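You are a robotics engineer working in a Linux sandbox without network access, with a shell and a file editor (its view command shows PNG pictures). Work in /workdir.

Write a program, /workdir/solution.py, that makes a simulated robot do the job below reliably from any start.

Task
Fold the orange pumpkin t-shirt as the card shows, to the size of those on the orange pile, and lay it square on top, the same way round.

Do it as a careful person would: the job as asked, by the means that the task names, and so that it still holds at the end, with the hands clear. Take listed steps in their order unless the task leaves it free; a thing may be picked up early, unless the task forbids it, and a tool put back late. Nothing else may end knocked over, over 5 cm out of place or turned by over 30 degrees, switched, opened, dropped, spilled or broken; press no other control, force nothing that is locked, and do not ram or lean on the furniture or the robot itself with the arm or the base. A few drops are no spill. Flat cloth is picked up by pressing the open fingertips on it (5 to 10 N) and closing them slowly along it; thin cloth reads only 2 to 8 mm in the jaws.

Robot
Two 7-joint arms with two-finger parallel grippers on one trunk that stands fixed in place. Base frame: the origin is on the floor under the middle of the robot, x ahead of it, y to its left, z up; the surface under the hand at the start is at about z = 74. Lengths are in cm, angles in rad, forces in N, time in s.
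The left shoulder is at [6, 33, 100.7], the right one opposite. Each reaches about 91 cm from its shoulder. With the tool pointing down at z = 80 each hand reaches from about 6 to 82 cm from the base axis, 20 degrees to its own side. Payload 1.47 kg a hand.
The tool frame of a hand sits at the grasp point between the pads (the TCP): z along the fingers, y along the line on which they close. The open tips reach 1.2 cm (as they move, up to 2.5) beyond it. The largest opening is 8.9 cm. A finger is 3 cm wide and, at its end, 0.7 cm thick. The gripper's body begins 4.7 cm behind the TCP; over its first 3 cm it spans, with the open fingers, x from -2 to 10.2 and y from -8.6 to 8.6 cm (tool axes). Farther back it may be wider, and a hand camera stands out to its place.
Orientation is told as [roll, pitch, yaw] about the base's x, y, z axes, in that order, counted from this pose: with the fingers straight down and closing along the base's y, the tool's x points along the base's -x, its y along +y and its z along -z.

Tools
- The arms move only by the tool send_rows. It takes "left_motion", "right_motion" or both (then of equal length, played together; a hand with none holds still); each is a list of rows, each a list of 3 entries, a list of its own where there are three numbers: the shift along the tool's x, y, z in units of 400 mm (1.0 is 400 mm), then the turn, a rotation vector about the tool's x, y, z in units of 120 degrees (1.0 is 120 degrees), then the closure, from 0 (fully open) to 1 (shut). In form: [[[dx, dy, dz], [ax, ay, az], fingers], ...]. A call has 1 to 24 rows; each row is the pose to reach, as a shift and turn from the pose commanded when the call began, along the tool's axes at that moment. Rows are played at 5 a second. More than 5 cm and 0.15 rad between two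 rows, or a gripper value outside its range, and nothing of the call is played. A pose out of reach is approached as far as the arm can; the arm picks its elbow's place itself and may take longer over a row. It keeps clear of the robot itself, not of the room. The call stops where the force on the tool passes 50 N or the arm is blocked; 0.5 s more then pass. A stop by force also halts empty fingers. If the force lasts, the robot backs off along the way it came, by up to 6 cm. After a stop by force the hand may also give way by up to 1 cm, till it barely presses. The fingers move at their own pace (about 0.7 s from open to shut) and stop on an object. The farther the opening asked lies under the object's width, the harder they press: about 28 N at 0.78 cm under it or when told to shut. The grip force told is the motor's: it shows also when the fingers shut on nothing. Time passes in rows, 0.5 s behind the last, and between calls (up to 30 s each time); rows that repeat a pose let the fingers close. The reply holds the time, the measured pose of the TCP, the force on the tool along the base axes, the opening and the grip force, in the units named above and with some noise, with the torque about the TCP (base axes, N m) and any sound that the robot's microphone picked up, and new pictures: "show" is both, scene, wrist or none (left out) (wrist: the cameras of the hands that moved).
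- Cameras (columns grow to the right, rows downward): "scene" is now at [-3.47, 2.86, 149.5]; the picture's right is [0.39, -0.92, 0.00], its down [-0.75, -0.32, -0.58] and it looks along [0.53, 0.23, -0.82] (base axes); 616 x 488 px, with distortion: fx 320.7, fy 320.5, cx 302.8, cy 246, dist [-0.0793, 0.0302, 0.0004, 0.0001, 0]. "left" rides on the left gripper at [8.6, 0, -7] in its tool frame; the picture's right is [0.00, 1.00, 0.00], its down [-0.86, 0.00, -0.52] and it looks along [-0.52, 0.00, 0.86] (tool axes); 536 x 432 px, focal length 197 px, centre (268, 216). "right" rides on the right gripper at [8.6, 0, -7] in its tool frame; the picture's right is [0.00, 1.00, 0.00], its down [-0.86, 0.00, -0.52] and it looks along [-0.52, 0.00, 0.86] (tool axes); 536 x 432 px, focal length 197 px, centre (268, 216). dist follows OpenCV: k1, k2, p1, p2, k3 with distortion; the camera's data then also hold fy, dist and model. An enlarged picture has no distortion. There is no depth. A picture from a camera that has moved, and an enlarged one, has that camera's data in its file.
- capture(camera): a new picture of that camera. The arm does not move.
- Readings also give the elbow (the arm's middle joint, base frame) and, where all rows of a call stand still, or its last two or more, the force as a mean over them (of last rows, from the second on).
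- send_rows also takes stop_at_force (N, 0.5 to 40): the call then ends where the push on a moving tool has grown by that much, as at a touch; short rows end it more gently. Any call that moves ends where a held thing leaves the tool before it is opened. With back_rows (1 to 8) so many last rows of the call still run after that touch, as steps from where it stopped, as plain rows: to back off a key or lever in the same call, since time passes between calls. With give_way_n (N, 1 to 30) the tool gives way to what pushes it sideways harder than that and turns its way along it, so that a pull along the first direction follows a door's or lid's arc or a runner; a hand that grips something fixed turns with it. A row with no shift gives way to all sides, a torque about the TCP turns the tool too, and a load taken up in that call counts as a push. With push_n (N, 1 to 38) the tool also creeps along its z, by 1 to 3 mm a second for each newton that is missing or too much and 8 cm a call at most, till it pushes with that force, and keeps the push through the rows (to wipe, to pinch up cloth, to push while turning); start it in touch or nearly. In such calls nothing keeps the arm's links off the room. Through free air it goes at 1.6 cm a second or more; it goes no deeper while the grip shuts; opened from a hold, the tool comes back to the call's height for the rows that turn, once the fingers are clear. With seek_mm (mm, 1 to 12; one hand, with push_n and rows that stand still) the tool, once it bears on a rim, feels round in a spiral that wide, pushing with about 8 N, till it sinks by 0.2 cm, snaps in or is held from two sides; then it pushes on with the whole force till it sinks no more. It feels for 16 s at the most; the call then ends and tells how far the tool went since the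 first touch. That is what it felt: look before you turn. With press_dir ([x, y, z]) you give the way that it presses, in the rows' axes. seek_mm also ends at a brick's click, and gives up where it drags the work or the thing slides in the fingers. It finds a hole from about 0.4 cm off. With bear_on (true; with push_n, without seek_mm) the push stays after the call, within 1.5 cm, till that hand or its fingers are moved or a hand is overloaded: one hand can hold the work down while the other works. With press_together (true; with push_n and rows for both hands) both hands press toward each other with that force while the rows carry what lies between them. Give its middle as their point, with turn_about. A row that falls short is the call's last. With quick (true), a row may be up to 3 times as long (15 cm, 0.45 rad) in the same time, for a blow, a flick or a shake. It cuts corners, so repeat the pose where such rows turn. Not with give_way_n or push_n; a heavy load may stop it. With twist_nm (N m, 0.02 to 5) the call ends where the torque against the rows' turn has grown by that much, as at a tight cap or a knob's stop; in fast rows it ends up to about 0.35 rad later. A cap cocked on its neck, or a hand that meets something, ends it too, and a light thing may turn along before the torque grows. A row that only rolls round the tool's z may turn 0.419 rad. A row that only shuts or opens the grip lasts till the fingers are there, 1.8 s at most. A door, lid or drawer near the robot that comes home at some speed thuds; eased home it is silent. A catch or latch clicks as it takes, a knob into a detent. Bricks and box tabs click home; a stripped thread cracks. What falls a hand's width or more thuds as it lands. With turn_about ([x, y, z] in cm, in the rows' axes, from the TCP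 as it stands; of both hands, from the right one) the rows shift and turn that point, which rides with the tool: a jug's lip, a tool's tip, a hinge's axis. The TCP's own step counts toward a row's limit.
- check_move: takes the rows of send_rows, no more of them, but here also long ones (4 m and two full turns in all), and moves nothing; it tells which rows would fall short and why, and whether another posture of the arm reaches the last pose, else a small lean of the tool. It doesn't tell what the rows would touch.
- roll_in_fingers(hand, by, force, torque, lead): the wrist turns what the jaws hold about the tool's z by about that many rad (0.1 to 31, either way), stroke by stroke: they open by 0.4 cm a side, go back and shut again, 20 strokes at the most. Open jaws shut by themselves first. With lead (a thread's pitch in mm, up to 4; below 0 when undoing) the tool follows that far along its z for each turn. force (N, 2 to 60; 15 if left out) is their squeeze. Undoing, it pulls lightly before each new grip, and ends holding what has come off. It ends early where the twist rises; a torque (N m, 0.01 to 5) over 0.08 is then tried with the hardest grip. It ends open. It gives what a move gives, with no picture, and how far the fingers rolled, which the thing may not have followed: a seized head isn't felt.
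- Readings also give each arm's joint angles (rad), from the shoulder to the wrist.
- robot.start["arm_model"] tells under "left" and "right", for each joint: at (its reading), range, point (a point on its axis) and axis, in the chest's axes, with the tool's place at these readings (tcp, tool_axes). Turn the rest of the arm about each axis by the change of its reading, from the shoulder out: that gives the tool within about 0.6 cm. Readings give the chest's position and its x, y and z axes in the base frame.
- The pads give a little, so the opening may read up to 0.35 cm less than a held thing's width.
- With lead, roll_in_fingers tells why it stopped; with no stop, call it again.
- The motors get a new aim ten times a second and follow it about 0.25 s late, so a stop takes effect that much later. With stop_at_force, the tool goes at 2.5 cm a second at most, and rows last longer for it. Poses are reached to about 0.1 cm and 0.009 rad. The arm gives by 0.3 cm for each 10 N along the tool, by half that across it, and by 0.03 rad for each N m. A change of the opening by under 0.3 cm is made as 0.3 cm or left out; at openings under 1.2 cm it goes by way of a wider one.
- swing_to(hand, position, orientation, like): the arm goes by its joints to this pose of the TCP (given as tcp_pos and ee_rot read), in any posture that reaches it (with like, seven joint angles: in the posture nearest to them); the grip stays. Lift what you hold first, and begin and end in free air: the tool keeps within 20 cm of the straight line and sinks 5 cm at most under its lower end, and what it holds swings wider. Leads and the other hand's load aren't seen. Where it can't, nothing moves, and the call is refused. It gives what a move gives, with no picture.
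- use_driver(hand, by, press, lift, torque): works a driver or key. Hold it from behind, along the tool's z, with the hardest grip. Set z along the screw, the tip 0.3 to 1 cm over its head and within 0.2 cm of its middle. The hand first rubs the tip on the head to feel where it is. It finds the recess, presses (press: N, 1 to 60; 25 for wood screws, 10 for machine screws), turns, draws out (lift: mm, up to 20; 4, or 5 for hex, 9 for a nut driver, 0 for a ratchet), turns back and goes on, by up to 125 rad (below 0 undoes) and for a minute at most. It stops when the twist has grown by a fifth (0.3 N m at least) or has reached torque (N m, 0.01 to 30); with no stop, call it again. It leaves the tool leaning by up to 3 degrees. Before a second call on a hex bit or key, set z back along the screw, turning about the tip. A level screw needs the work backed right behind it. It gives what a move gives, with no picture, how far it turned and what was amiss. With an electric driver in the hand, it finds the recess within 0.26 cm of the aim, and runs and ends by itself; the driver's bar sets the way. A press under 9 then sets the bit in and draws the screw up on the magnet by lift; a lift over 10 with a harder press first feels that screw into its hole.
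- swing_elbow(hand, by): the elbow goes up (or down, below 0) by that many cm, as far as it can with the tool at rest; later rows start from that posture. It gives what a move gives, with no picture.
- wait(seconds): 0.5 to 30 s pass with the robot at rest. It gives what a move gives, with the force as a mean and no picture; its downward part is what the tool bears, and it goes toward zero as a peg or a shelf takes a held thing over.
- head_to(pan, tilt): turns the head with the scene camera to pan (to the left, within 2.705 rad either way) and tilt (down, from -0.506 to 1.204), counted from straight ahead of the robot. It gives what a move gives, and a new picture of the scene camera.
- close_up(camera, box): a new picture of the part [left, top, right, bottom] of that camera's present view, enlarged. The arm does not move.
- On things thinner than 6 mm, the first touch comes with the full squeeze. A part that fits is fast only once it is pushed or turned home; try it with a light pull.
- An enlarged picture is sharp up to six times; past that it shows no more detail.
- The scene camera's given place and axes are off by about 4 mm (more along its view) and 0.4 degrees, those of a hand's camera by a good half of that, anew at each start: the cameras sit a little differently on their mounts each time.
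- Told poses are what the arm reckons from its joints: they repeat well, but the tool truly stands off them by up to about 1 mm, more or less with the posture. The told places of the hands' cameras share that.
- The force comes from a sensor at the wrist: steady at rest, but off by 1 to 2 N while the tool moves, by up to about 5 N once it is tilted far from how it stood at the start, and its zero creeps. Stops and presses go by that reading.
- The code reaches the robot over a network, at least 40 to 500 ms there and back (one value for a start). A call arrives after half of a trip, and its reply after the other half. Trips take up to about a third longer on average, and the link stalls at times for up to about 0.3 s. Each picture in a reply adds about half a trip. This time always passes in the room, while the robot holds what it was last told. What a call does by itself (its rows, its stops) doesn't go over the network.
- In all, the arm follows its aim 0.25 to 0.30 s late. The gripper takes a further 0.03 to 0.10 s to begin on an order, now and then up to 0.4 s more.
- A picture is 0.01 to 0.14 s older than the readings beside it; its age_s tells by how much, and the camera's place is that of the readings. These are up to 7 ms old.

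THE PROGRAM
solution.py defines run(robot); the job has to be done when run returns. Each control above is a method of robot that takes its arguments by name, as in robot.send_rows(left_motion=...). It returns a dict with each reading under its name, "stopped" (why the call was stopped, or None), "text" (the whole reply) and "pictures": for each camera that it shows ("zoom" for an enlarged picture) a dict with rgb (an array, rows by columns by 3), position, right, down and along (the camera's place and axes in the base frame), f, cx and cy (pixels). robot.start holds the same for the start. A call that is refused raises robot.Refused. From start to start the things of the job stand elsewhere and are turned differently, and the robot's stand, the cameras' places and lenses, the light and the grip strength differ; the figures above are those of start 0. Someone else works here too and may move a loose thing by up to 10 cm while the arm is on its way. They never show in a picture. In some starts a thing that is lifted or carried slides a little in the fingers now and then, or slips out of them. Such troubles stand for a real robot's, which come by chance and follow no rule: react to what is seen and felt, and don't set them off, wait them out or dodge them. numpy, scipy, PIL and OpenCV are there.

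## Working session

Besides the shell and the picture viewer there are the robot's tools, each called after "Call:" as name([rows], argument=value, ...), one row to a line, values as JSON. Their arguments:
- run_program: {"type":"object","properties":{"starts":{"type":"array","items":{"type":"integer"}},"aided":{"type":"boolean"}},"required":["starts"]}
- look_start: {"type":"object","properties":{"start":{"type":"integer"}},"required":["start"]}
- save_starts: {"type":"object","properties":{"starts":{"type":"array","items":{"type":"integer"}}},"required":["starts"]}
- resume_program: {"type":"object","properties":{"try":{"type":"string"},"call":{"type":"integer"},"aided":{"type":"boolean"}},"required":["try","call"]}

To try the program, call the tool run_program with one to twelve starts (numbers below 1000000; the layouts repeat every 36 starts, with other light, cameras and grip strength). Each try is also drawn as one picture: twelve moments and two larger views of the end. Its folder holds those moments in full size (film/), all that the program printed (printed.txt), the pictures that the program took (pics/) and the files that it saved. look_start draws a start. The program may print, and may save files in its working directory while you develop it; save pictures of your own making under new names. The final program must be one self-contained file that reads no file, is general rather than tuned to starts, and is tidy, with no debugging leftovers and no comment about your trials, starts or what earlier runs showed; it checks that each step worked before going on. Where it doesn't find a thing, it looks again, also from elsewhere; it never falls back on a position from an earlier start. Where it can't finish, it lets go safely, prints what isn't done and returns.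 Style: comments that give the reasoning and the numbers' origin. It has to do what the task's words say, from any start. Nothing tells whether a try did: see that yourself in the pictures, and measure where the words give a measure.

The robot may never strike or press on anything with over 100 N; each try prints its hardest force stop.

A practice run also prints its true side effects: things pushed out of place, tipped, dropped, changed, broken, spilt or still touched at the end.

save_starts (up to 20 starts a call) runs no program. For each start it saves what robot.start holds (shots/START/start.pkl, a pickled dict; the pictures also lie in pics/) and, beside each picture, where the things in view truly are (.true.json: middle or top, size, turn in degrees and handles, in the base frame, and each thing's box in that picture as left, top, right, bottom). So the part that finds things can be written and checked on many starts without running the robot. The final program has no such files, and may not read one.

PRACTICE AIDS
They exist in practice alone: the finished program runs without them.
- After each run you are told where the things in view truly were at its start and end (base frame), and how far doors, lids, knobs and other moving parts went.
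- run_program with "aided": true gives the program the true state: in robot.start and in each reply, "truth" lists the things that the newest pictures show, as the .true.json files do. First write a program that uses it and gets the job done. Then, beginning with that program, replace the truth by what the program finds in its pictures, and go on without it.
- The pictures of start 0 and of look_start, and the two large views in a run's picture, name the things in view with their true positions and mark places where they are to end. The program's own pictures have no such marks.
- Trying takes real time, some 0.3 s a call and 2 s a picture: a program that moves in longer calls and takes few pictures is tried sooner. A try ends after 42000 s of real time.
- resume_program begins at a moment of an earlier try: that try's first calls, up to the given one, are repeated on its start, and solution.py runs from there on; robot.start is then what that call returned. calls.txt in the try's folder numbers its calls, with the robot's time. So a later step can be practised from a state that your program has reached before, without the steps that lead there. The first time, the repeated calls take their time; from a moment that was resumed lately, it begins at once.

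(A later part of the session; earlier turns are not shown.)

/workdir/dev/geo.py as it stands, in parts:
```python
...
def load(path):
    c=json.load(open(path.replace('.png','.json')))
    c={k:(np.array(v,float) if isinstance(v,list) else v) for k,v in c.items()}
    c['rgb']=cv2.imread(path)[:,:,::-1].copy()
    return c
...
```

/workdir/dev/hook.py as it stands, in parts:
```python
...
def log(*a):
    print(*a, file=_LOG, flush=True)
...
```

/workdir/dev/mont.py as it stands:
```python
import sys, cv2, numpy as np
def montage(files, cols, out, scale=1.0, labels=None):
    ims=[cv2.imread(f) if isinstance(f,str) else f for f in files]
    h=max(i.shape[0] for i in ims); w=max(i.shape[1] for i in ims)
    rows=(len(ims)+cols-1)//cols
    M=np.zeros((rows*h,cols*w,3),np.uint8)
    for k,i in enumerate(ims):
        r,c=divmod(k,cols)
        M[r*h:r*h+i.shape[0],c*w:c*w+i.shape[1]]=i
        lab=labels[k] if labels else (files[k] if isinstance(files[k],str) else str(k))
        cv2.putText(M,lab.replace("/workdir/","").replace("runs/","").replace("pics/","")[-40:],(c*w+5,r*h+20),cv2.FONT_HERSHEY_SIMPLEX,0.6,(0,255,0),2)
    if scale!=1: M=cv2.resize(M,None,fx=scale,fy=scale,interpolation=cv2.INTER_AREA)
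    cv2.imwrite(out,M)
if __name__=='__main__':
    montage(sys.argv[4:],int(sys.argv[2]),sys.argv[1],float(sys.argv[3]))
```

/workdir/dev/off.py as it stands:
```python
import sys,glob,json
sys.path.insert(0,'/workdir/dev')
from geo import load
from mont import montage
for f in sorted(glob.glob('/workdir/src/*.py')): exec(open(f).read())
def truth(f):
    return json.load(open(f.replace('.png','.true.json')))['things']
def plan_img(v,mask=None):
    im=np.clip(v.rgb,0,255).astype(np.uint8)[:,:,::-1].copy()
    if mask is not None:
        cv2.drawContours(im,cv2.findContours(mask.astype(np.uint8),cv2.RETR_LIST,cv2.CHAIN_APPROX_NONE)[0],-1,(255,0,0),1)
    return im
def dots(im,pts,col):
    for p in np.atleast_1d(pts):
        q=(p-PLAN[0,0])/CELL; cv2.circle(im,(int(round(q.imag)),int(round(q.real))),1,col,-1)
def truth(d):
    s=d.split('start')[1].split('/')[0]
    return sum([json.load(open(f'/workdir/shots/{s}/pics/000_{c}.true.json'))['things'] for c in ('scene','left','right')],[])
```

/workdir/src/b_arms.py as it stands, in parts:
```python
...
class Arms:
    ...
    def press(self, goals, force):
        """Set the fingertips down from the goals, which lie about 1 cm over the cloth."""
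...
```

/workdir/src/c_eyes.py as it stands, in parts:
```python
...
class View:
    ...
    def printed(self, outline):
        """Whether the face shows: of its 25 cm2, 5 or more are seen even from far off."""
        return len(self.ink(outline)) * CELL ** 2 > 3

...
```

```bash
cd /workdir && cat > dev/sum.sh <<'E'
#!/bin/bash
# summary of runs
cd /workdir
for d in runs/$1_*; do echo "== $d"; grep -E "SEEN|TEXT|STOP|REFUSED|face up|NOTE|Error" $d/log.txt | grep -vE "^ +TEXT (hardest press[^|]*\| )?stops so far: [0-9]+, the hardest at [0-9]+ N$" | cut -c1-220; grep TRUTH $d/log.txt | tail -1 | cut -c1-260; cat $d/printed.txt; done
E
python3 dev/mont.py /tmp/a.png 4 1 runs/032_start{37,41,53,55}/k04.png runs/032_start{37,41,53,55}/k06.png runs/032_start{37,41,53,55}/k08.png
```

```text
(no output)
```

View /tmp/a.png

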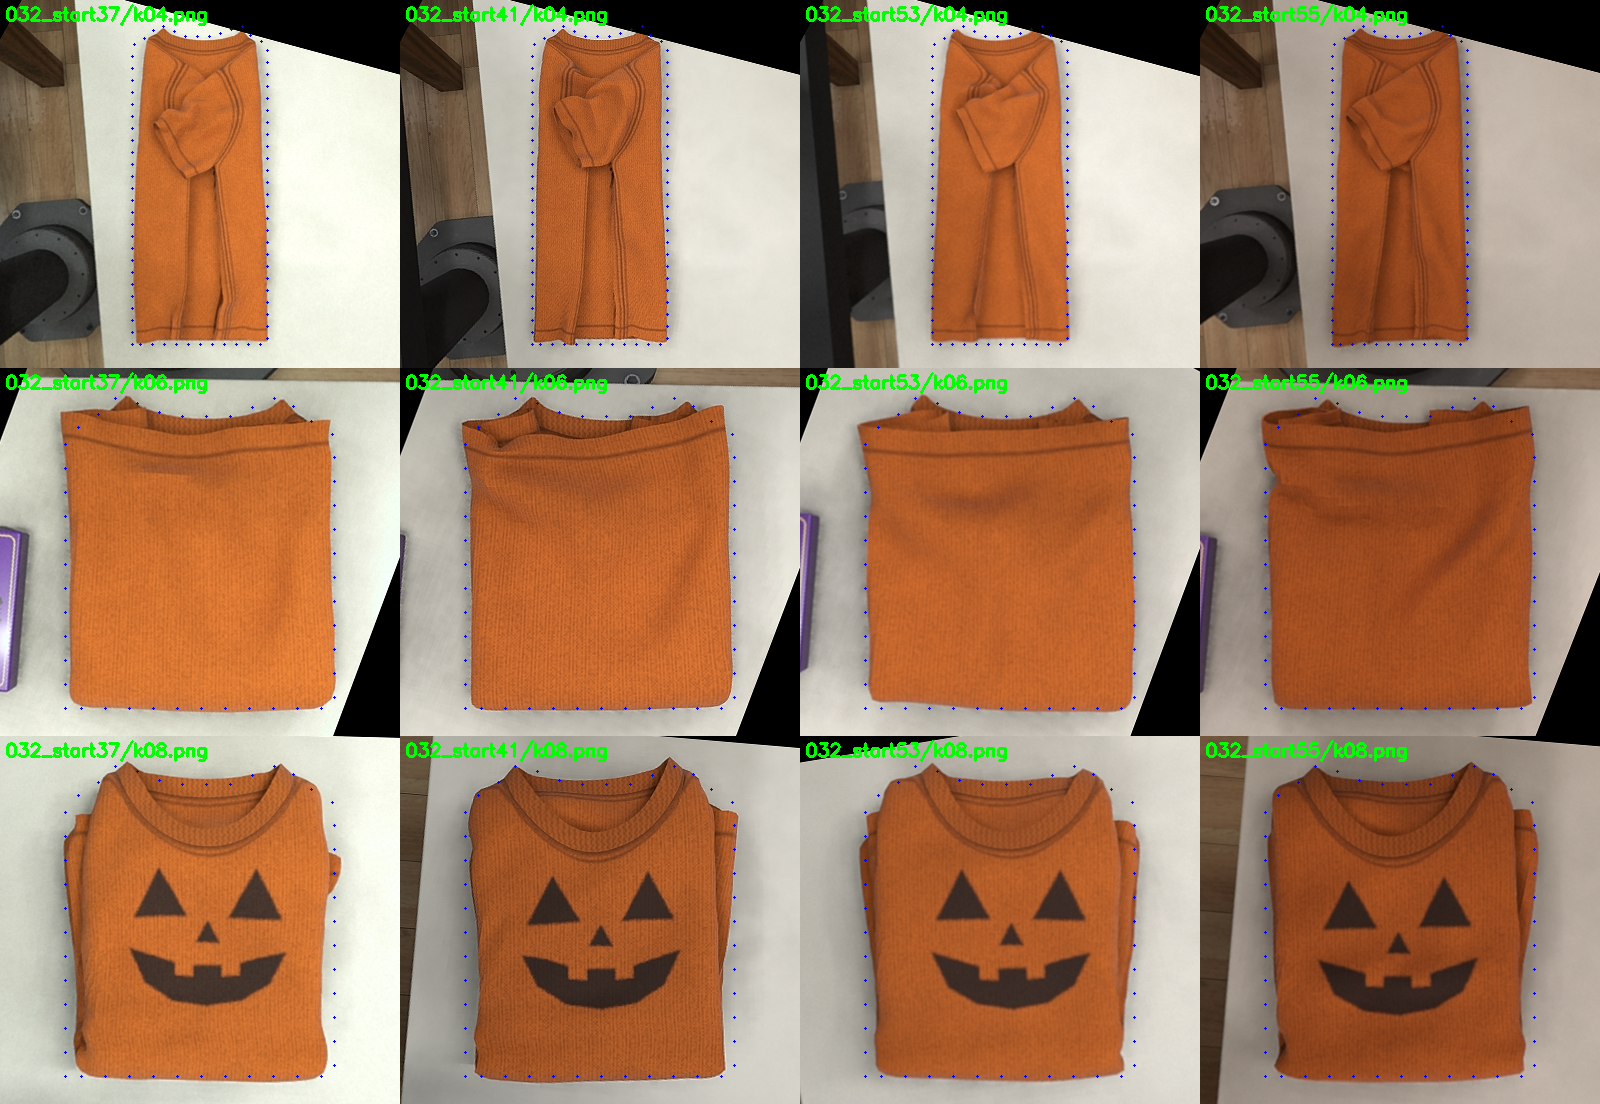

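```bash
cd /workdir && cat dev/geo.py | head -80; ls shots | head -40; python3 - <<'E'
import json,glob
for s in (0,1,10,17,19,5):
    f=glob.glob(f'shots/{s}/pics/*scene*.true.json') or glob.glob(f'shots/{s}/*scene*.true.json')
    t=json.load(open(f[0]))
    t=t if isinstance(t,list) else t.get('things',t)
    print(s)
    for x in t: print('  ',x['name'],x.get('centre') or x.get('top'),x.get('size'),x.get('yaw'))
E
```

```text
import numpy as np, cv2, json
def load(path):
    c=json.load(open(path.replace('.png','.json')))
    c={k:(np.array(v,float) if isinstance(v,list) else v) for k,v in c.items()}
    c['rgb']=cv2.imread(path)[:,:,::-1].copy()
    return c
def project(c,P):
    d=np.asarray(P,float)-c['position']
    z=d@c['along']; zz=np.maximum(z,1e-3)
    x=d@c['right']/zz; y=d@c['down']/zz
    if 'dist' in c:
        k1,k2,p1,p2,k3=c['dist']; r2=x*x+y*y
        s=1+k1*r2+k2*r2**2+k3*r2**3
        x,y=x*s+2*p1*x*y+p2*(r2+2*x*x), y*s+p1*(r2+2*y*y)+2*p2*x*y
    return np.stack([c['cx']+c['f']*x,c['cy']+c.get('fy',c['f'])*y],-1)
def ortho(c,z=74.2,x0=15,x1=100,y0=-25,y1=95,s=8,grid=True):
    xs=x1-(np.arange(int((x1-x0)*s))+.5)/s; ys=y1-(np.arange(int((y1-y0)*s))+.5)/s
    X,Y=np.meshgrid(xs,ys,indexing='ij')
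    uv=project(c,np.stack([X,Y,np.full_like(X,z)],-1)).astype(np.float32)-0.5
    im=cv2.remap(c['rgb'][:,:,::-1],uv[...,0],uv[...,1],cv2.INTER_LINEAR).copy()
    if grid:
        o=im.copy()
        for x in range(int(np.ceil(x0/10))*10,int(x1),10):
            r=int((x1-x)*s); cv2.line(o,(0,r),(im.shape[1],r),(255,0,0),1)
        for y in range(int(np.ceil(y0/10))*10,int(y1),10):
            r=int((y1-y)*s); cv2.line(o,(r,0),(r,im.shape[0]),(255,0,0),1)
        im=cv2.addWeighted(im,.7,o,.3,0)
        for x in range(int(np.ceil(x0/10))*10,int(x1),10):
            cv2.putText(im,str(x),(2,int((x1-x)*s)),0,.45,(0,200,0),1)
        for y in range(int(np.ceil(y0/10))*10,int(y1),10):
            cv2.putText(im,str(y),(int((y1-y)*s),im.shape[0]-4),0,.45,(0,200,0),1)
    return im
0
1
10
11
12
13
14
15
16
17
18
19
2
3
4
5
6
7
8
9
0
   orange pumpkin t-shirt [53.3, 29.8, 74.2] None None
   fudge bar [44.5, -12.5, 75.1] [10.0, 4.8, 2.2] -4.0
   folded pumpkin t-shirt [45.6, 66.3, 77.0] [18.0, 19.9, 2.0] -87.0
   folded pumpkin t-shirt [45.2, 65.6, 75.0] [18.0, 19.9, 2.0] -90.0
   orange treat box left inner wall [45.0, -24.2, 74.1] None None
1
   orange pumpkin t-shirt [60.7, 35.1, 74.2] None None
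   fudge bar [49.5, -7.5, 75.1] [10.0, 4.8, 2.2] -4.0
   orange treat box left inner wall [50.0, -19.2, 74.1] None None
   folded pumpkin t-shirt [51.5, 70.1, 77.0] [18.0, 19.9, 2.0] -90.0
   orange treat box left wall top [50.0, -21.9, 74.1] None None
   folded pumpkin t-shirt [51.0, 69.3, 75.0] [18.0, 19.9, 2.0] -93.0
   orange treat box left outer wall [50.0, -24.7, 74.1] None None
   orange treat box left front ear [42.4, -25.3, 74.1] None None
   orange treat box left back ear [57.6, -25.3, 74.1] None None
10
   orange pumpkin t-shirt [49.6, 37.8, 74.2] None None
   fudge bar [39.5, -2.5, 75.1] [10.0, 4.8, 2.2] -4.0
   folded pumpkin t-shirt [42.5, 75.5, 77.0] [18.0, 19.9, 2.0] -100.0
   folded pumpkin t-shirt [41.7, 74.9, 75.0] [18.0, 19.9, 2.0] -103.0
   orange treat box left inner wall [40.0, -14.2, 74.1] None None
   orange treat box left wall top [40.0, -16.9, 74.1] None None
   orange treat box left outer wall [40.0, -19.7, 74.1] None None
   orange treat box left front ear [32.4, -20.3, 74.1] None None
   orange treat box left back ear [47.6, -20.3, 74.1] None None
17
   orange pumpkin t-shirt [47.2, 30.2, 74.2] None None
   folded pumpkin t-shirt [40.9, 64.5, 77.0] [18.0, 19.9, 2.0] -85.0
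   folded pumpkin t-shirt [40.4, 63.9, 75.0] [18.0, 19.9, 2.0] -88.0
   fudge bar [39.5, -12.5, 75.1] [10.0, 4.8, 2.2] -4.0
   orange treat box left inner wall [40.0, -24.2, 74.1] None None
   orange treat box left wall top [40.0, -26.9, 74.1] None None
19
   orange pumpkin t-shirt [58.0, 26.2, 74.2] None None
   fudge bar [49.5, -12.5, 75.1] [10.0, 4.8, 2.2] -4.0
   folded pumpkin t-shirt [64.1, 68.0, 77.0] [18.0, 19.9, 2.0] -87.0
   folded pumpkin t-shirt [63.6, 67.3, 75.0] [18.0, 19.9, 2.0] -90.0
5
   orange pumpkin t-shirt [54.1, 39.8, 74.2] None None
   fudge bar [44.5, -2.5, 75.1] [10.0, 4.8, 2.2] -4.0
   orange treat box left inner wall [45.0, -14.2, 74.1] None None
   orange treat box left wall top [45.0, -16.9, 74.1] None None
   orange treat box left outer wall [45.0, -19.7, 74.1] None None
   orange treat box left back ear [52.6, -20.3, 74.1] None None
   orange treat box left front ear [37.4, -20.3, 74.1] None None
   orange treat box left lid wing [60.4, -21.6, 74.1] None None
   folded pumpkin t-shirt [49.9, 76.4, 77.0] [18.0, 19.9, 2.0] -88.0
   folded pumpkin t-shirt [49.4, 75.7, 75.0] [18.0, 19.9, 2.0] -90.0
```

View /workdir/runs/032_start53/film.png

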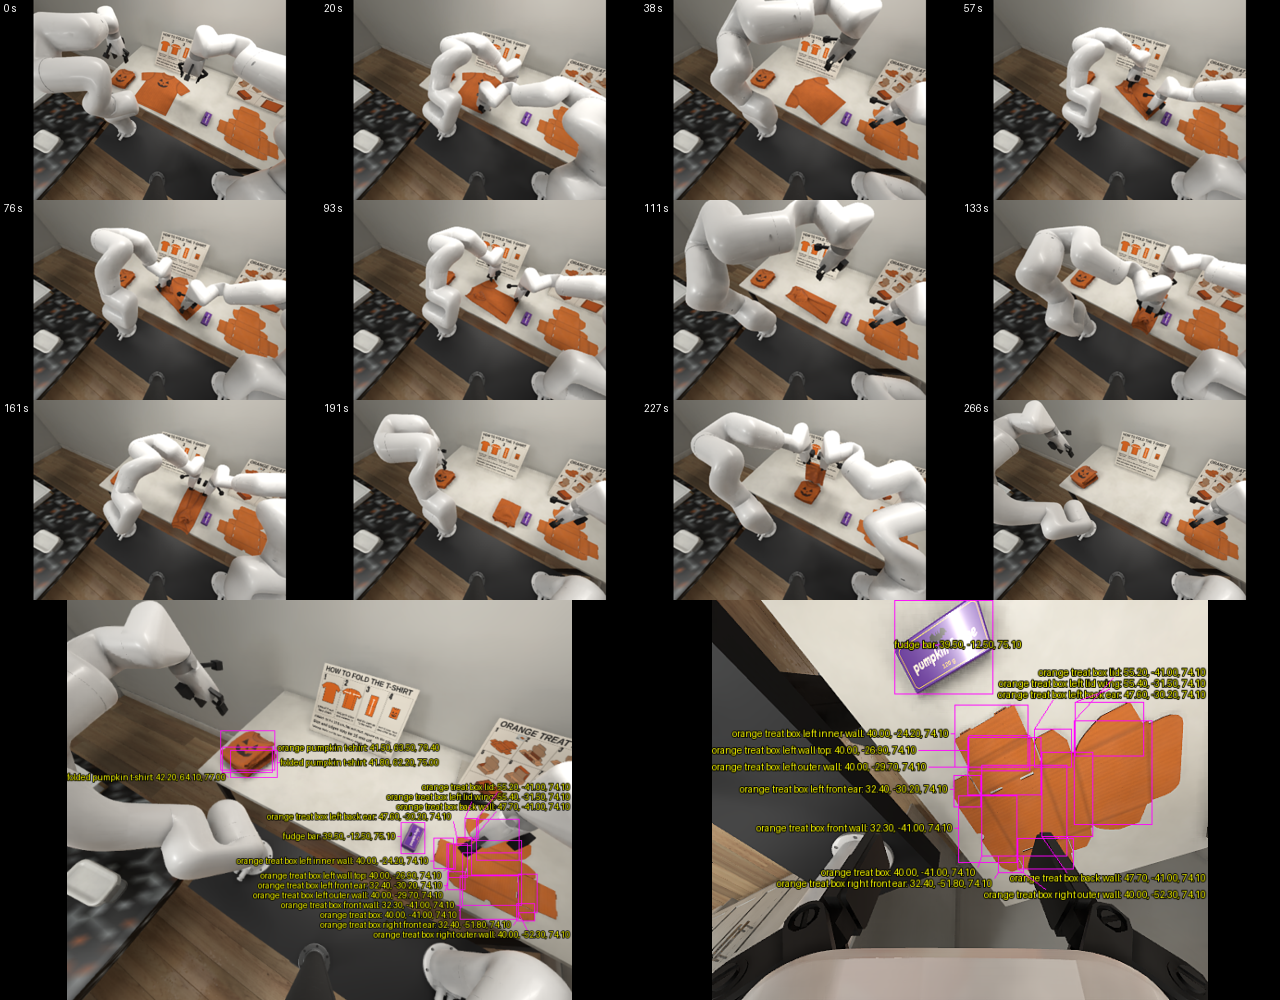

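```bash
cd /workdir && for s in 53 55 37 41; do echo == $s; grep -A4 -E "push_home" runs/032_start$s/log.txt | grep -vE "TEXT|^--" | cut -c1-200; done
```

```text
== 53
123 send_rows push_home/travel t=247.1 w=2114
     l [47.3, 7.7, 88.7] F[-0.1, 0.4, -0.7] g8.83 q[0.8, 0.3, -0.1, 1.8, -0.3, 1.3, 2.4]
124 send_rows push_home/travel t=249.5 w=2115
     l [47.4, 7.6, 76.1] F[-0.2, 0.3, -0.8] g8.83 q[0.8, 0.6, -0.1, 1.9, -0.3, 1.0, 2.5]
125 send_rows push_home t=251.2 w=2116
     l [47.4, 11.6, 76.2] F[-0.3, 0.2, -0.7] g8.83 q[0.7, 0.5, -0.1, 2.0, -0.4, 0.9, 2.4]
126 send_rows push_home t=256.9 w=2196
     l [41.9, 53.1, 76.4] F[1.7, -3.6, 8.0] g8.8 q[0.2, 0.2, -0.6, 2.5, -0.8, 0.4, 2.0]
127 send_rows push_home t=258.2 w=2217
     l [42.0, 49.3, 76.1] F[-0.1, 0.4, -0.4] g8.83 q[0.3, 0.2, -0.6, 2.6, -0.8, 0.4, 2.1]
128 send_rows see_pile/see_pile/look/travel t=260.0 w=2220
     l [42.0, 49.2, 88.7] F[0.0, 0.2, -1.0] g8.83 q[0.3, -0.2, -0.5, 2.5, -0.7, 0.9, 1.9]
== 55
116 send_rows push_home/travel t=237.9 w=2009
     l [49.4, 7.2, 88.7] F[0.0, 0.0, 0.7] g8.68 q[0.5, 0.4, 0.2, 1.7, -0.4, 1.3, 2.4]
117 send_rows push_home/travel t=239.6 w=2010
     l [49.3, 7.2, 76.2] F[-0.5, 0.4, 0.7] g8.72 q[0.5, 0.6, 0.2, 1.8, -0.5, 1.1, 2.6]
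118 send_rows push_home t=241.2 w=2018
     l [49.4, 11.2, 76.1] F[-0.3, -0.2, 0.9] g8.72 q[0.5, 0.5, 0.1, 1.9, -0.5, 1.0, 2.5]
119 send_rows push_home t=246.9 w=2133
     l [64.1, 57.0, 76.1] F[-0.1, -0.1, 0.7] g8.68 q[-0.2, 0.7, -0.1, 1.6, -0.5, 0.7, 1.7]
120 send_rows push_home t=248.6 w=2138
     l [64.2, 53.0, 76.2] F[-0.3, 0.2, 0.9] g8.72 q[-0.1, 0.7, -0.1, 1.7, -0.5, 0.7, 1.8]
121 send_rows see_pile/see_pile/look/travel t=250.4 w=2139
     l [64.2, 52.9, 88.8] F[-0.7, 0.2, 0.8] g8.72 q[-0.1, 0.5, -0.1, 1.6, -0.4, 1.0, 1.6]
== 37
122 send_rows push_home/travel t=247.9 w=1924
     l [49.3, 11.7, 88.6] F[1.0, 0.3, 1.2] g8.83 q[0.4, 0.3, 0.2, 1.9, -0.4, 1.2, 2.4]
123 send_rows push_home/travel t=249.6 w=1925
     l [49.2, 11.6, 76.0] F[0.5, 0.1, 1.0] g8.83 q[0.4, 0.5, 0.2, 1.9, -0.5, 1.0, 2.5]
124 send_rows push_home t=251.2 w=1932
     l [49.3, 15.7, 76.1] F[0.4, 0.2, 1.0] g8.83 q[0.4, 0.5, 0.2, 2.0, -0.6, 0.9, 2.5]
125 send_rows push_home t=256.9 w=2044
     l [51.1, 58.9, 76.0] F[0.5, 0.2, 0.7] g8.83 q[-0.2, 0.5, -0.2, 2.2, -0.7, 0.4, 1.7]
126 send_rows push_home t=258.2 w=2049
     l [50.9, 54.9, 76.0] F[0.4, 0.4, 1.1] g8.83 q[-0.2, 0.4, -0.2, 2.2, -0.7, 0.5, 1.9]
127 send_rows see_pile/see_pile/look/travel t=259.8 w=2050
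     l [50.9, 54.8, 88.6] F[0.1, 0.3, 0.6] g8.83 q[-0.2, 0.1, -0.1, 2.2, -0.6, 0.7, 1.6]
== 41
116 send_rows push_home/travel t=249.8 w=2160
     l [49.3, 18.2, 88.6] F[-0.1, 0.1, -0.5] g8.89 q[0.9, 0.2, -0.4, 2.0, -0.3, 1.1, 2.2]
117 send_rows push_home/travel t=251.5 w=2161
     l [49.4, 18.2, 76.1] F[0.1, 0.2, 0.0] g8.89 q[0.9, 0.5, -0.4, 2.1, -0.3, 0.8, 2.3]
118 send_rows push_home t=253.2 w=2167
     l [49.3, 22.2, 76.0] F[0.3, -0.4, -0.5] g8.89 q[0.8, 0.4, -0.4, 2.2, -0.3, 0.7, 2.2]
119 send_rows push_home t=259.2 w=2264
     l [49.6, 65.4, 76.1] F[0.4, -0.4, 0.1] g8.89 q[-0.0, 0.6, -0.5, 2.1, -0.3, 0.3, 1.4]
120 send_rows push_home t=260.8 w=2266
     l [49.7, 61.4, 76.1] F[-0.4, 0.1, -0.7] g8.89 q[0.1, 0.5, -0.6, 2.2, -0.3, 0.3, 1.5]
121 send_rows see_pile/see_pile/look/travel t=262.5 w=2267
     l [49.6, 61.3, 88.7] F[0.1, 0.3, -0.3] g8.89 q[0.2, 0.2, -0.7, 2.2, -0.4, 0.7, 1.4]
     r [34.8, -24.0, 94.8] F[-0.4, 0.3, 0.2] g8.71 q[0.9, -0.7, -0.5, 2.6, -0.4, 1.2, -0.4]
```

```bash
cd /workdir && grep TRUTH runs/032_start53/log.txt | cut -c1-250 | tail -8; ls runs/032_start53/pics | tail -22; ls runs/032_start53/film
```

```text
     TRUTH [[[38.3, 2.0, 75.4], 77.9, [[28.4, 5.5, 74.6], [28.1, -1.7, 75.4], [35.5, 6.5, 74.9], [37.3, -2.5, 75.6]], [28.3, 1.8, 74.2]]]
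     TRUTH [[[38.3, 2.0, 75.4], 77.9, [[28.4, 5.5, 74.6], [28.1, -1.7, 75.4], [35.5, 6.5, 74.9], [37.3, -2.5, 75.6]], [28.3, 1.8, 74.2]], [[40.9, 64.5, 77.0], -85.0], [[40.4, 63.9, 75.0], -87.0]]
     TRUTH [[[38.3, 2.0, 75.4], 77.9, [[28.4, 5.5, 74.6], [28.1, -1.7, 75.4], [35.5, 6.5, 74.9], [37.3, -2.5, 75.6]], [28.3, 1.8, 74.2]], [[40.9, 64.5, 76.8], -85.0], [[40.4, 63.9, 75.0], -87.0]]
     TRUTH [[[38.3, 2.0, 75.4], 77.9, [[28.4, 5.5, 74.6], [28.1, -1.7, 75.4], [35.5, 6.5, 74.9], [37.3, -2.5, 75.6]], [28.3, 1.8, 74.2]], [[47.2, 23.0, 77.0], -88.0], [[46.7, 22.3, 75.0], -91.0]]
     TRUTH [[[38.3, 2.0, 75.2], 77.7, [[28.5, 5.5, 74.6], [28.2, -1.7, 75.4], [35.6, 6.5, 74.9], [37.4, -2.4, 75.6]], [28.4, 1.9, 74.2]], [[46.7, 22.3, 75.0], -91.0], [[47.2, 23.0, 77.0], -88.0]]
     TRUTH [[[35.2, 1.7, 92.2], 101.2, [[34.5, 6.1, 82.8], [33.5, -2.2, 82.9], [36.3, 5.8, 87.8], [34.7, -3.3, 90.7]], [36.8, 0.6, 81.5]], [[47.2, 23.0, 77.0], -88.0], [[46.7, 22.3, 75.0], -91.0]]
     TRUTH [[[46.7, 22.2, 79.4], 81.5, [[55.6, 27.4, 78.7], [54.6, 18.2, 78.7], [51.3, 26.6, 80.1], [48.4, 17.3, 79.6]], [57.1, 21.4, 78.1]], [[47.2, 23.0, 77.0], -88.0], [[46.7, 22.3, 75.0], -91.0]]
     TRUTH [[[41.5, 63.5, 79.4], 81.4, [[51.1, 67.5, 78.7], [48.8, 58.5, 78.6], [46.7, 67.3, 80.0], [42.5, 58.5, 79.6]], [51.7, 61.4, 78.2]], [[42.2, 64.1, 77.0], -96.0], [[41.8, 62.2, 75.0], -102.0]]
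117_zoom.json
117_zoom.png
120_left.json
120_left.png
127_left.json
127_left.png
133_left.json
133_left.png
138_left.json
138_left.png
141_left.json
141_left.png
151_left.json
151_left.png
152_zoom.json
152_zoom.png
153_zoom.json
153_zoom.png
163_left.json
163_left.png
164_zoom.json
164_zoom.png
00_0s.png
01_20s.png
02_38s.png
03_57s.png
04_76s.png
05_93s.png
06_111s.png
07_133s.png
08_161s.png
09_191s.png
10_227s.png
11_266s.png
```

```bash
cd /workdir && python3 dev/mont.py /tmp/a.png 4 1 runs/032_start{37,41,53,55}/k01.png runs/032_start{37,41,53,55}/k02.png runs/032_start{37,41,53,55}/k03.png
```

```text
(no output)
```

View /tmp/a.png

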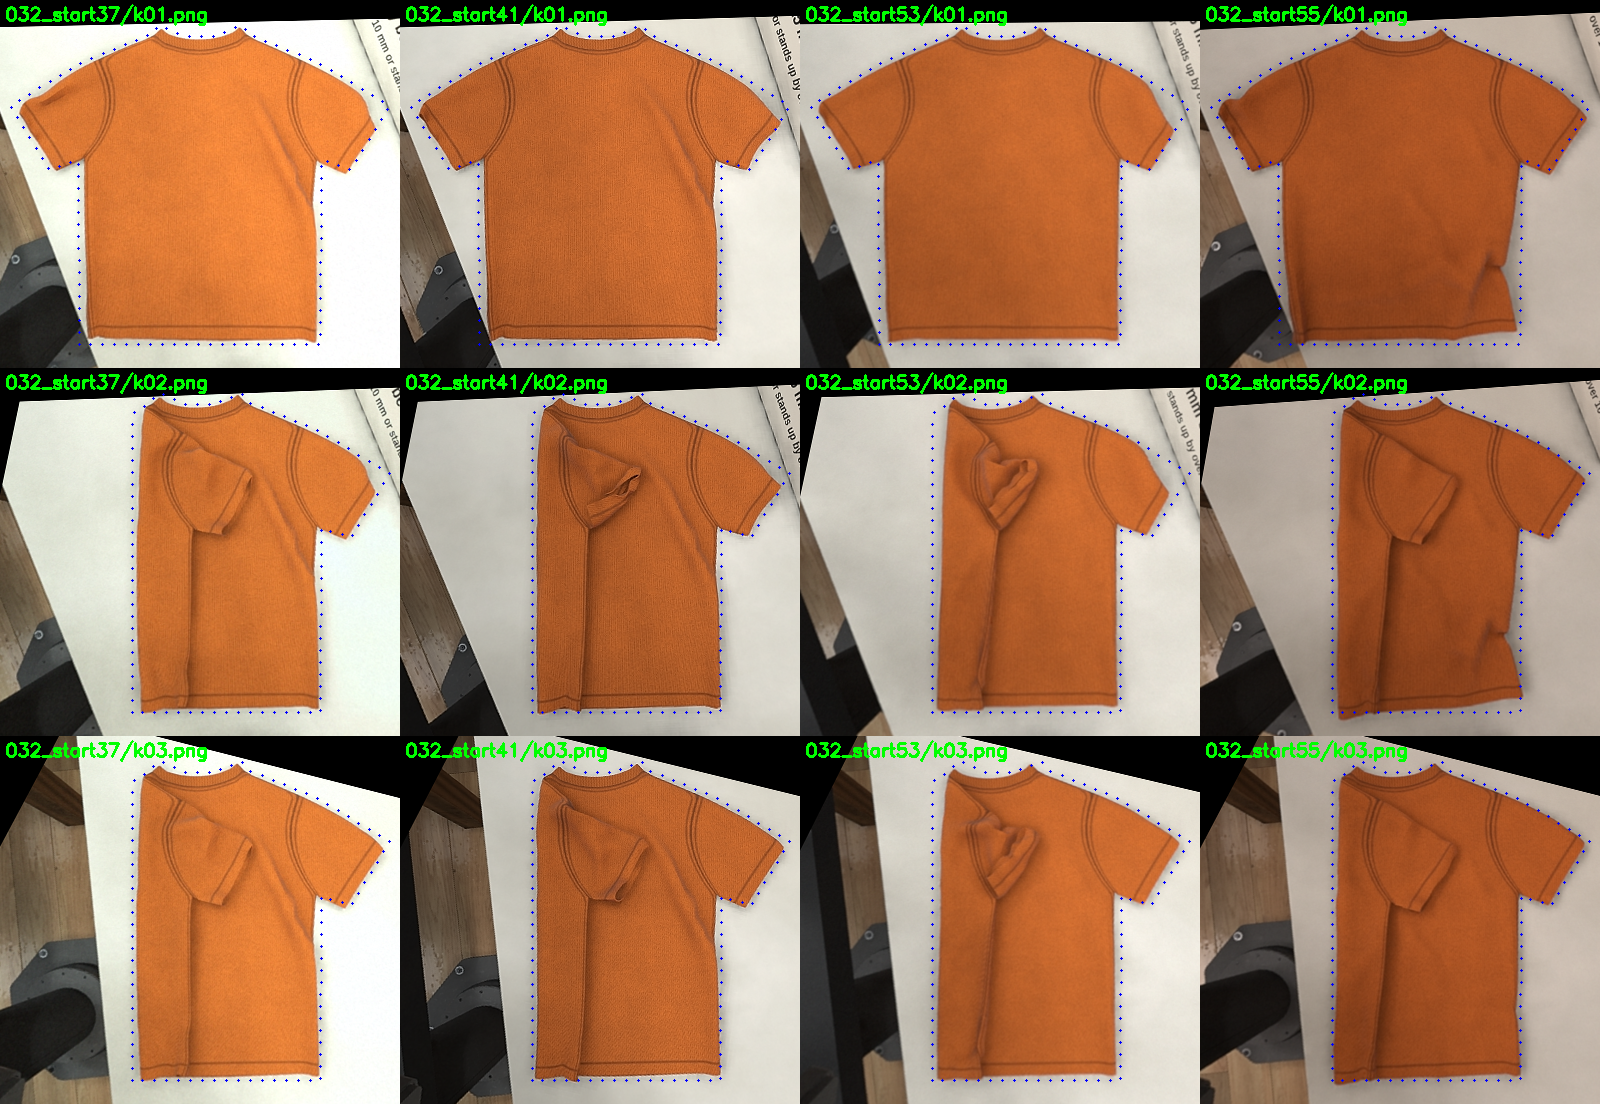

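```bash
cd /workdir && grep -h NOTE runs/031*/log.txt runs/028*/log.txt; grep -n "CUFF_LOW + \|landing" runs/031_start46/solution.py runs/028_start1/solution.py | cut -c1-260; ls runs/028_start1 runs/031_start37; python3 dev/mont.py /tmp/a.png 4 1 runs/031_start{37,46}/k0{1,2,3,4}.png
```

```text
runs/031_start46/solution.py:482:        grips = {"left": self.grip(own(0.35 * CUFF_LOW + 0.65 * CUFF_TOP), own(-1j * (CUFF_TOP - CUFF_LOW)), 2.0),
runs/031_start46/solution.py:493:                landing = 1.7 if hand == "right" else 2.5 if side > 0 else 3.2
runs/031_start46/solution.py:497:                    0.3 + (landing - 0.3) * part + 0.8 * radius * np.sin(np.pi * part),
runs/028_start1:
calls.txt
film
film.png
log.txt
pics
printed.txt
solution.py

runs/031_start37:
calls.txt
film
film.png
log.txt
pics
printed.txt
solution.py[ WARN:0@0.006] global loadsave.cpp:275 findDecoder imread_('runs/031_start37/k01.png'): can't open/read file: check file path/integrity
[ WARN:0@0.007] global loadsave.cpp:275 findDecoder imread_('runs/031_start37/k02.png'): can't open/read file: check file path/integrity
[ WARN:0@0.007] global loadsave.cpp:275 findDecoder imread_('runs/031_start37/k03.png'): can't open/read file: check file path/integrity
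[ WARN:0@0.007] global loadsave.cpp:275 findDecoder imread_('runs/031_start37/k04.png'): can't open/read file: check file path/integrity
[ WARN:0@0.007] global loadsave.cpp:275 findDecoder imread_('runs/031_start46/k01.png'): can't open/read file: check file path/integrity
[ WARN:0@0.007] global loadsave.cpp:275 findDecoder imread_('runs/031_start46/k02.png'): can't open/read file: check file path/integrity
[ WARN:0@0.007] global loadsave.cpp:275 findDecoder imread_('runs/031_start46/k03.png'): can't open/read file: check file path/integrity
[ WARN:0@0.007] global loadsave.cpp:275 findDecoder imread_('runs/031_start46/k04.png'): can't open/read file: check file path/integrity
Traceback (most recent call last):
  File "/workdir/dev/mont.py", line 15, in <module>
    montage(sys.argv[4:],int(sys.argv[2]),sys.argv[1],float(sys.argv[3]))
    ~~~~~~~^^^^^^^^^^^^^^^^^^^^^^^^^^^^^^^^^^^^^^^^^^^^^^^^^^^^^^^^^^^^^^
  File "/workdir/dev/mont.py", line 4, in montage
    h=max(i.shape[0] for i in ims); w=max(i.shape[1] for i in ims)
  File "/workdir/dev/mont.py", line 4, in <genexpr>
    h=max(i.shape[0] for i in ims); w=max(i.shape[1] for i in ims)
          ^^^^^^^
AttributeError: 'NoneType' object has no attribute 'shape'
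```

View /tmp/a.png

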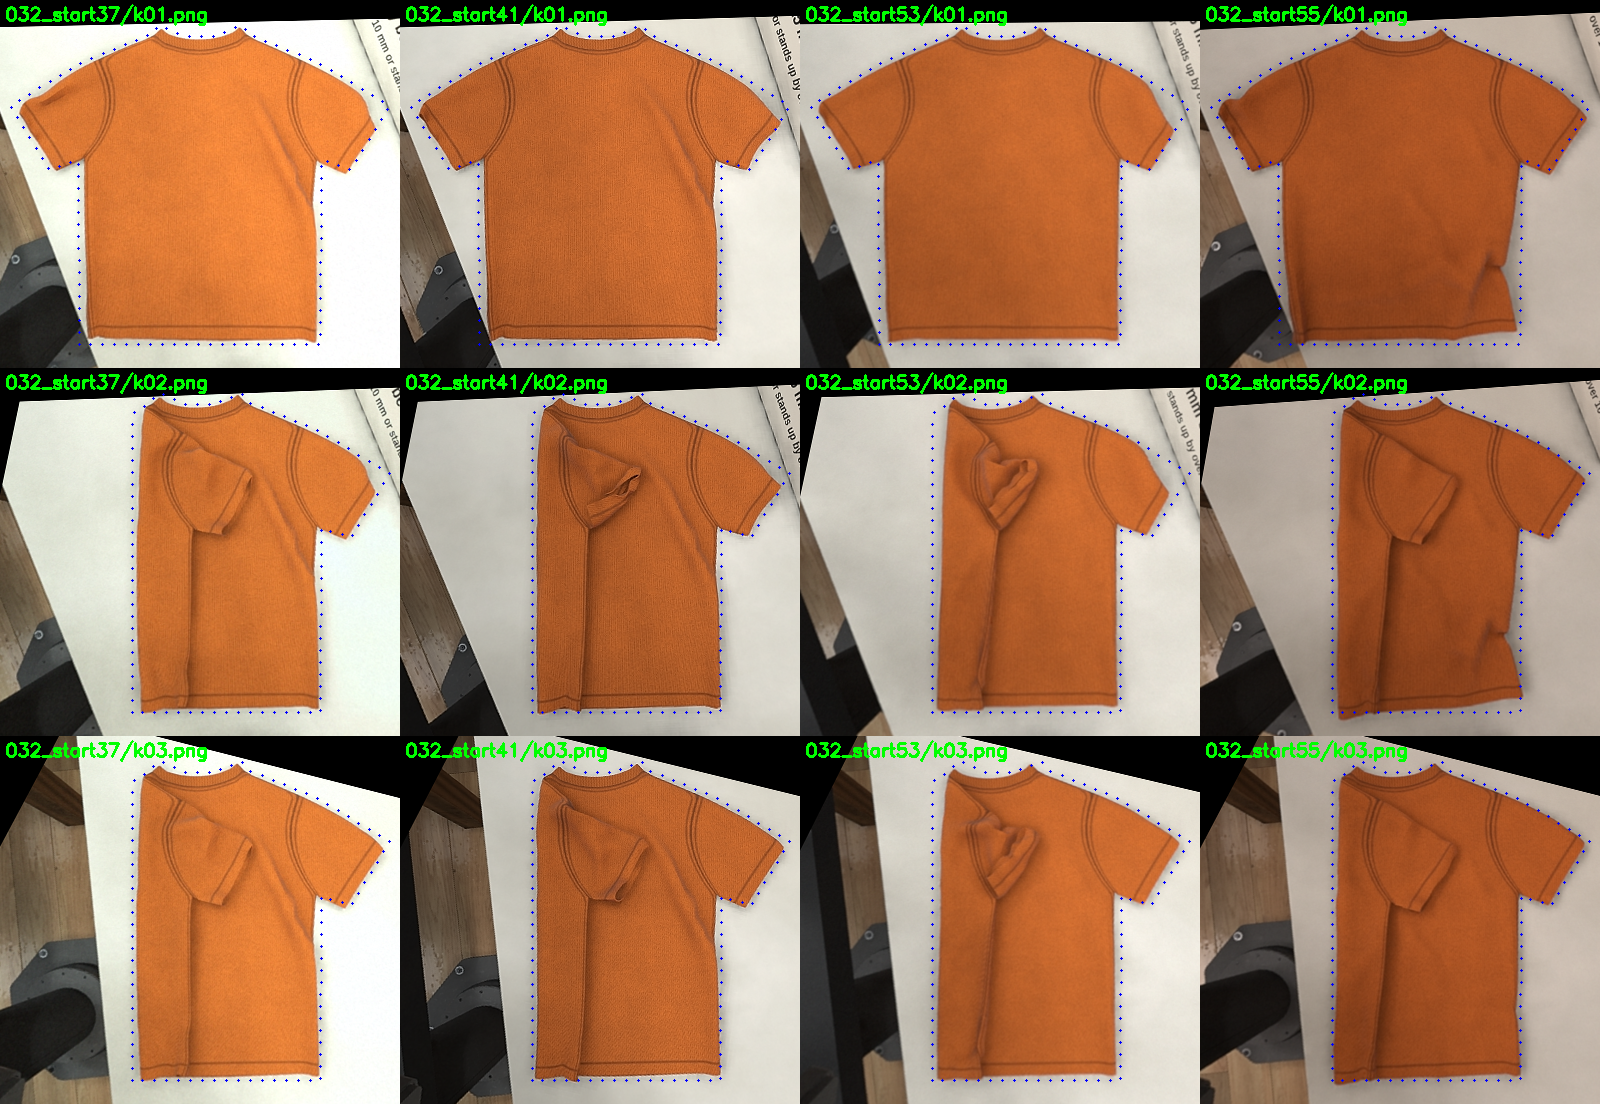

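```bash
cd /workdir && ls runs/031_start46/pics/*zoom.png runs/031_start37/pics/*zoom.png | xargs -n1 basename | tr '\n' ' '; cat dev/plans.py | head -30; python3 dev/mont.py /tmp/a.png 4 0.6 $(ls runs/031_start46/pics/*zoom.png | head -4) $(ls runs/031_start37/pics/*zoom.png | head -4); python3 -c "
import cv2; print(cv2.imread('/tmp/a.png').shape)"
```

```text
024_zoom.png 038_zoom.png 050_zoom.png 023_zoom.png 037_zoom.png 048_zoom.png 062_zoom.png 074_zoom.png 091_zoom.png 127_zoom.png 128_zoom.png 138_zoom.png exec(open('/workdir/dev/off.py').read())
import re
def crop(p,origin,along,mid,half,h,s=10):
    g=(mid.real+half[0]-np.arange(int(2*half[0]*s))[:,None]/s)+1j*(mid.imag+half[1]-np.arange(int(2*half[1]*s))/s)
    W=origin+along*g
    rays=np.dstack([W.real,W.imag,np.full(W.shape,TABLE+h)])-p['position']
    d=rays@p['along']
    im=cv2.remap(np.asarray(p['rgb']),(p['cx']-.5+p['f']*(rays@p['right'])/d).astype(np.float32),(p['cy']-.5+p['f']*(rays@p['down'])/d).astype(np.float32),cv2.INTER_CUBIC)[:,:,::-1].copy()
    return im,lambda z:(int((mid.imag+half[1]-z.imag)*s),int((mid.real+half[0]-z.real)*s))
def looks(d):
    out=[]
    for z in sorted(glob.glob(d+'/pics/*_zoom.png')):
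        n=int(z.split('/')[-1][:3]); f=d+'/pics/%03d_left.png'%(n-1)
        if glob.glob(f): out.append((f,z))
    return out
if __name__=='__main__':
    ims=[];labs=[]
    sel=eval(sys.argv[1])
    for d in sys.argv[3:]:
        seen=re.findall(r'SEEN \((\S+),(\S+)\) (\S+) off .* u (\S+)\.\.(\S+) v (\S+)\.\.(\S+)',open(d+'/log.txt').read())
        for k,((f,z),s) in enumerate(zip(looks(d),seen)):
            if k not in sel: continue
            s=list(map(float,s)); o=complex(s[0],s[1]); a=turn(s[2]*DEG)
            model=PACKET if s[3]<-5 else STRIP if s[5]>-13 else ONE_SIDE_IN if s[6]<13 else SPREAD
            mid=0j if model is PACKET else 20+0j
            im,px=crop(load(f),o,a,mid,(22,25),1.5 if model is PACKET else .6,8)
            im2,_=crop(load(z),o,a,mid,(22,25),1.5 if model is PACKET else .6,8)
            m=cv2.erode((im2.sum(2)>0).astype(np.uint8),np.ones((5,5)))>0; im[m]=im2[m]
            for q in model[::2]: cv2.circle(im,px(q),1,(255,0,0),-1)
            ims.append(im); labs.append(d.split('/')[-1]+f' {k}')
(518, 1286, 3)
```

View /tmp/a.png

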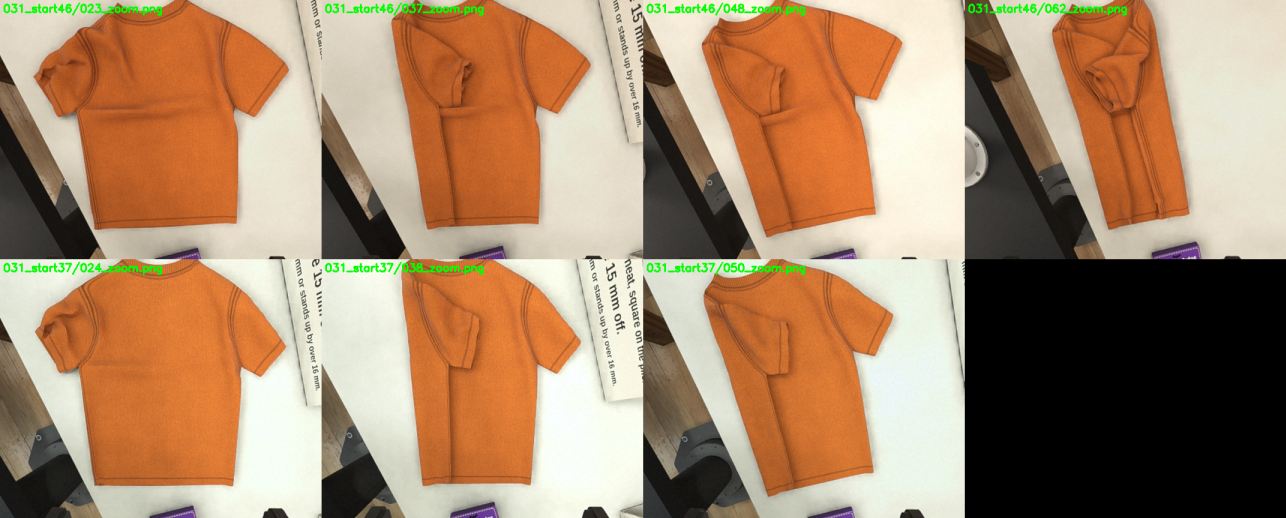

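```bash
cd /workdir && python3 - <<'E'
import pickle,numpy as np
s=pickle.load(open('shots/0/start.pkl','rb'))
m=s['arm_model']['left']
print(m if not isinstance(m,dict) else {k:v for k,v in m.items()})
E
grep -B3 -A4 -E "^67 send" runs/032_start53/log.txt | cut -c1-200; grep -A2 -E "^66 send" runs/032_start37/log.txt | cut -c1-150;  grep -A2 -E "^65 send" runs/032_start55/log.txt | cut -c1-150
```

```text
{'at': [-1.15803, -0.62134, 0.68853, 2.23175, 0.38362, 1.42541, 2.51484], 'range': [[-3.05433, 3.05433], [-2.02458, 2.05949], [-3.05433, 3.05433], [-0.05236, 3.15905], [-3.05433, 3.05433], [-1.65806, 3.10669], [-3.05433, 3.05433]], 'point': [[6.0, 33.0, 0.0], [6.0, 33.0, 0.0], [-0.84, 17.38, 23.83], [3.54, 19.06, 26.18], [33.53, 37.19, 28.35], [33.53, 37.19, 28.35], [39.7, 41.64, 18.65]], 'axis': [[0.0, 0.0, -1.0], [-0.916, 0.4011, 0.0], [0.2335, 0.5332, -0.8131], [-0.5, 0.783, 0.3699], [-0.8016, -0.5801, 0.1444], [-0.5863, 0.8101, -0.0006], [-0.0007, 0.0002, 1.0]], 'slides': [False, False, False, False, False, False, False], 'tcp': [39.71, 41.64, 3.67], 'tool_axes': [[-1.0, 0.0002, -0.0007], [0.0002, 1.0, -0.0002], [0.0007, -0.0002, -1.0]]}
66 send_rows turn_strip/slide/see_shirt/see_shirt/look/travel t=133.4 w=1307
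     l [30.4, 1.5, 88.8] F[-0.4, -0.3, -0.3] g8.83 q[1.0, -0.1, -0.1, 2.4, -0.0, 0.8, 0.9]
     r [55.4, 1.4, 88.7] F[-0.1, 0.4, 0.0] g8.83 q[0.1, 0.6, 0.7, 1.6, -0.4, 1.1, 0.9]
67 send_rows turn_strip/slide/see_shirt/see_shirt/look/travel t=135.8 w=1309 STOP stopped in row 8 (right hand): the force on the tool passed its limit at 150 N (the readings are from after the stop) 
     l [34.2, -4.4, 102.9] F[0.4, 1.0, -0.1] g8.83 q[0.9, 0.0, 0.0, 1.8, -0.1, 1.4, 1.7]
     r [42.1, -15.7, 94.0] F[-1.1, -0.9, -1.8] g8.83 q[-0.5, -0.2, 0.9, 2.2, 0.1, 1.1, -0.3]
     TEXT the right wrist leant on something, up to 92 N | hardest press of base, trunk or arm so far: 64 N | stops so far: 1, the hardest at 150 N | stopped in row 8 (right hand): the force on the to
68 swing_to ['turn_strip', 'slide', 'see_shirt', 'see_shirt', 'look', 'travel', 'swing'] REFUSED it found no way there; nothing moved
66 send_rows turn_strip/slide/see_shirt/see_shirt/look/travel t=136.3 w=1195 STOP stopped in row 8 (left hand): the force on the tool passed its limit
     l [41.0, -0.5, 101.0] F[-3.7, -4.6, 1.4] g8.9 q[1.2, 0.1, -0.4, 1.8, -0.1, 1.3, 1.3]
     r [49.6, -10.1, 93.6] F[-2.1, -0.4, 1.7] g8.9 q[-0.4, 0.2, 0.9, 2.0, -0.2, 1.1, 0.1]
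65 send_rows turn_strip/slide/see_shirt/see_shirt/look/travel t=130.6 w=1257 STOP stopped in row 8 (left hand): the force on the tool passed its limit
     l [41.5, -4.8, 101.5] F[-0.6, 0.8, 0.3] g8.88 q[0.9, 0.2, -0.1, 1.7, -0.1, 1.3, 1.5]
     r [48.9, -13.6, 93.8] F[-0.8, 1.2, 1.0] g8.88 q[-0.7, 0.3, 1.2, 2.0, -0.2, 1.2, 0.1]
```

```bash
cd /workdir && cat dev/off.py; for s in 37 41 53 55; do ls runs/032_start$s/pics/*left.png | tail -3 | head -1; done > /tmp/l.txt; cat /tmp/l.txt; python3 dev/mont.py /tmp/a.png 4 0.6 $(cat /tmp/l.txt) $(for s in 37 41 53 55; do ls runs/032_start$s/pics/*zoom.png | tail -2 | head -1; done)
```

```text
import sys,glob,json
sys.path.insert(0,'/workdir/dev')
from geo import load
from mont import montage
for f in sorted(glob.glob('/workdir/src/*.py')): exec(open(f).read())
def truth(f):
    return json.load(open(f.replace('.png','.true.json')))['things']
def plan_img(v,mask=None):
    im=np.clip(v.rgb,0,255).astype(np.uint8)[:,:,::-1].copy()
    if mask is not None:
        cv2.drawContours(im,cv2.findContours(mask.astype(np.uint8),cv2.RETR_LIST,cv2.CHAIN_APPROX_NONE)[0],-1,(255,0,0),1)
    return im
def dots(im,pts,col):
    for p in np.atleast_1d(pts):
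        q=(p-PLAN[0,0])/CELL; cv2.circle(im,(int(round(q.imag)),int(round(q.real))),1,col,-1)
def truth(d):
    s=d.split('start')[1].split('/')[0]
    return sum([json.load(open(f'/workdir/shots/{s}/pics/000_{c}.true.json'))['things'] for c in ('scene','left','right')],[])
runs/032_start37/pics/139_left.png
runs/032_start41/pics/132_left.png
runs/032_start53/pics/141_left.png
runs/032_start55/pics/131_left.png
```

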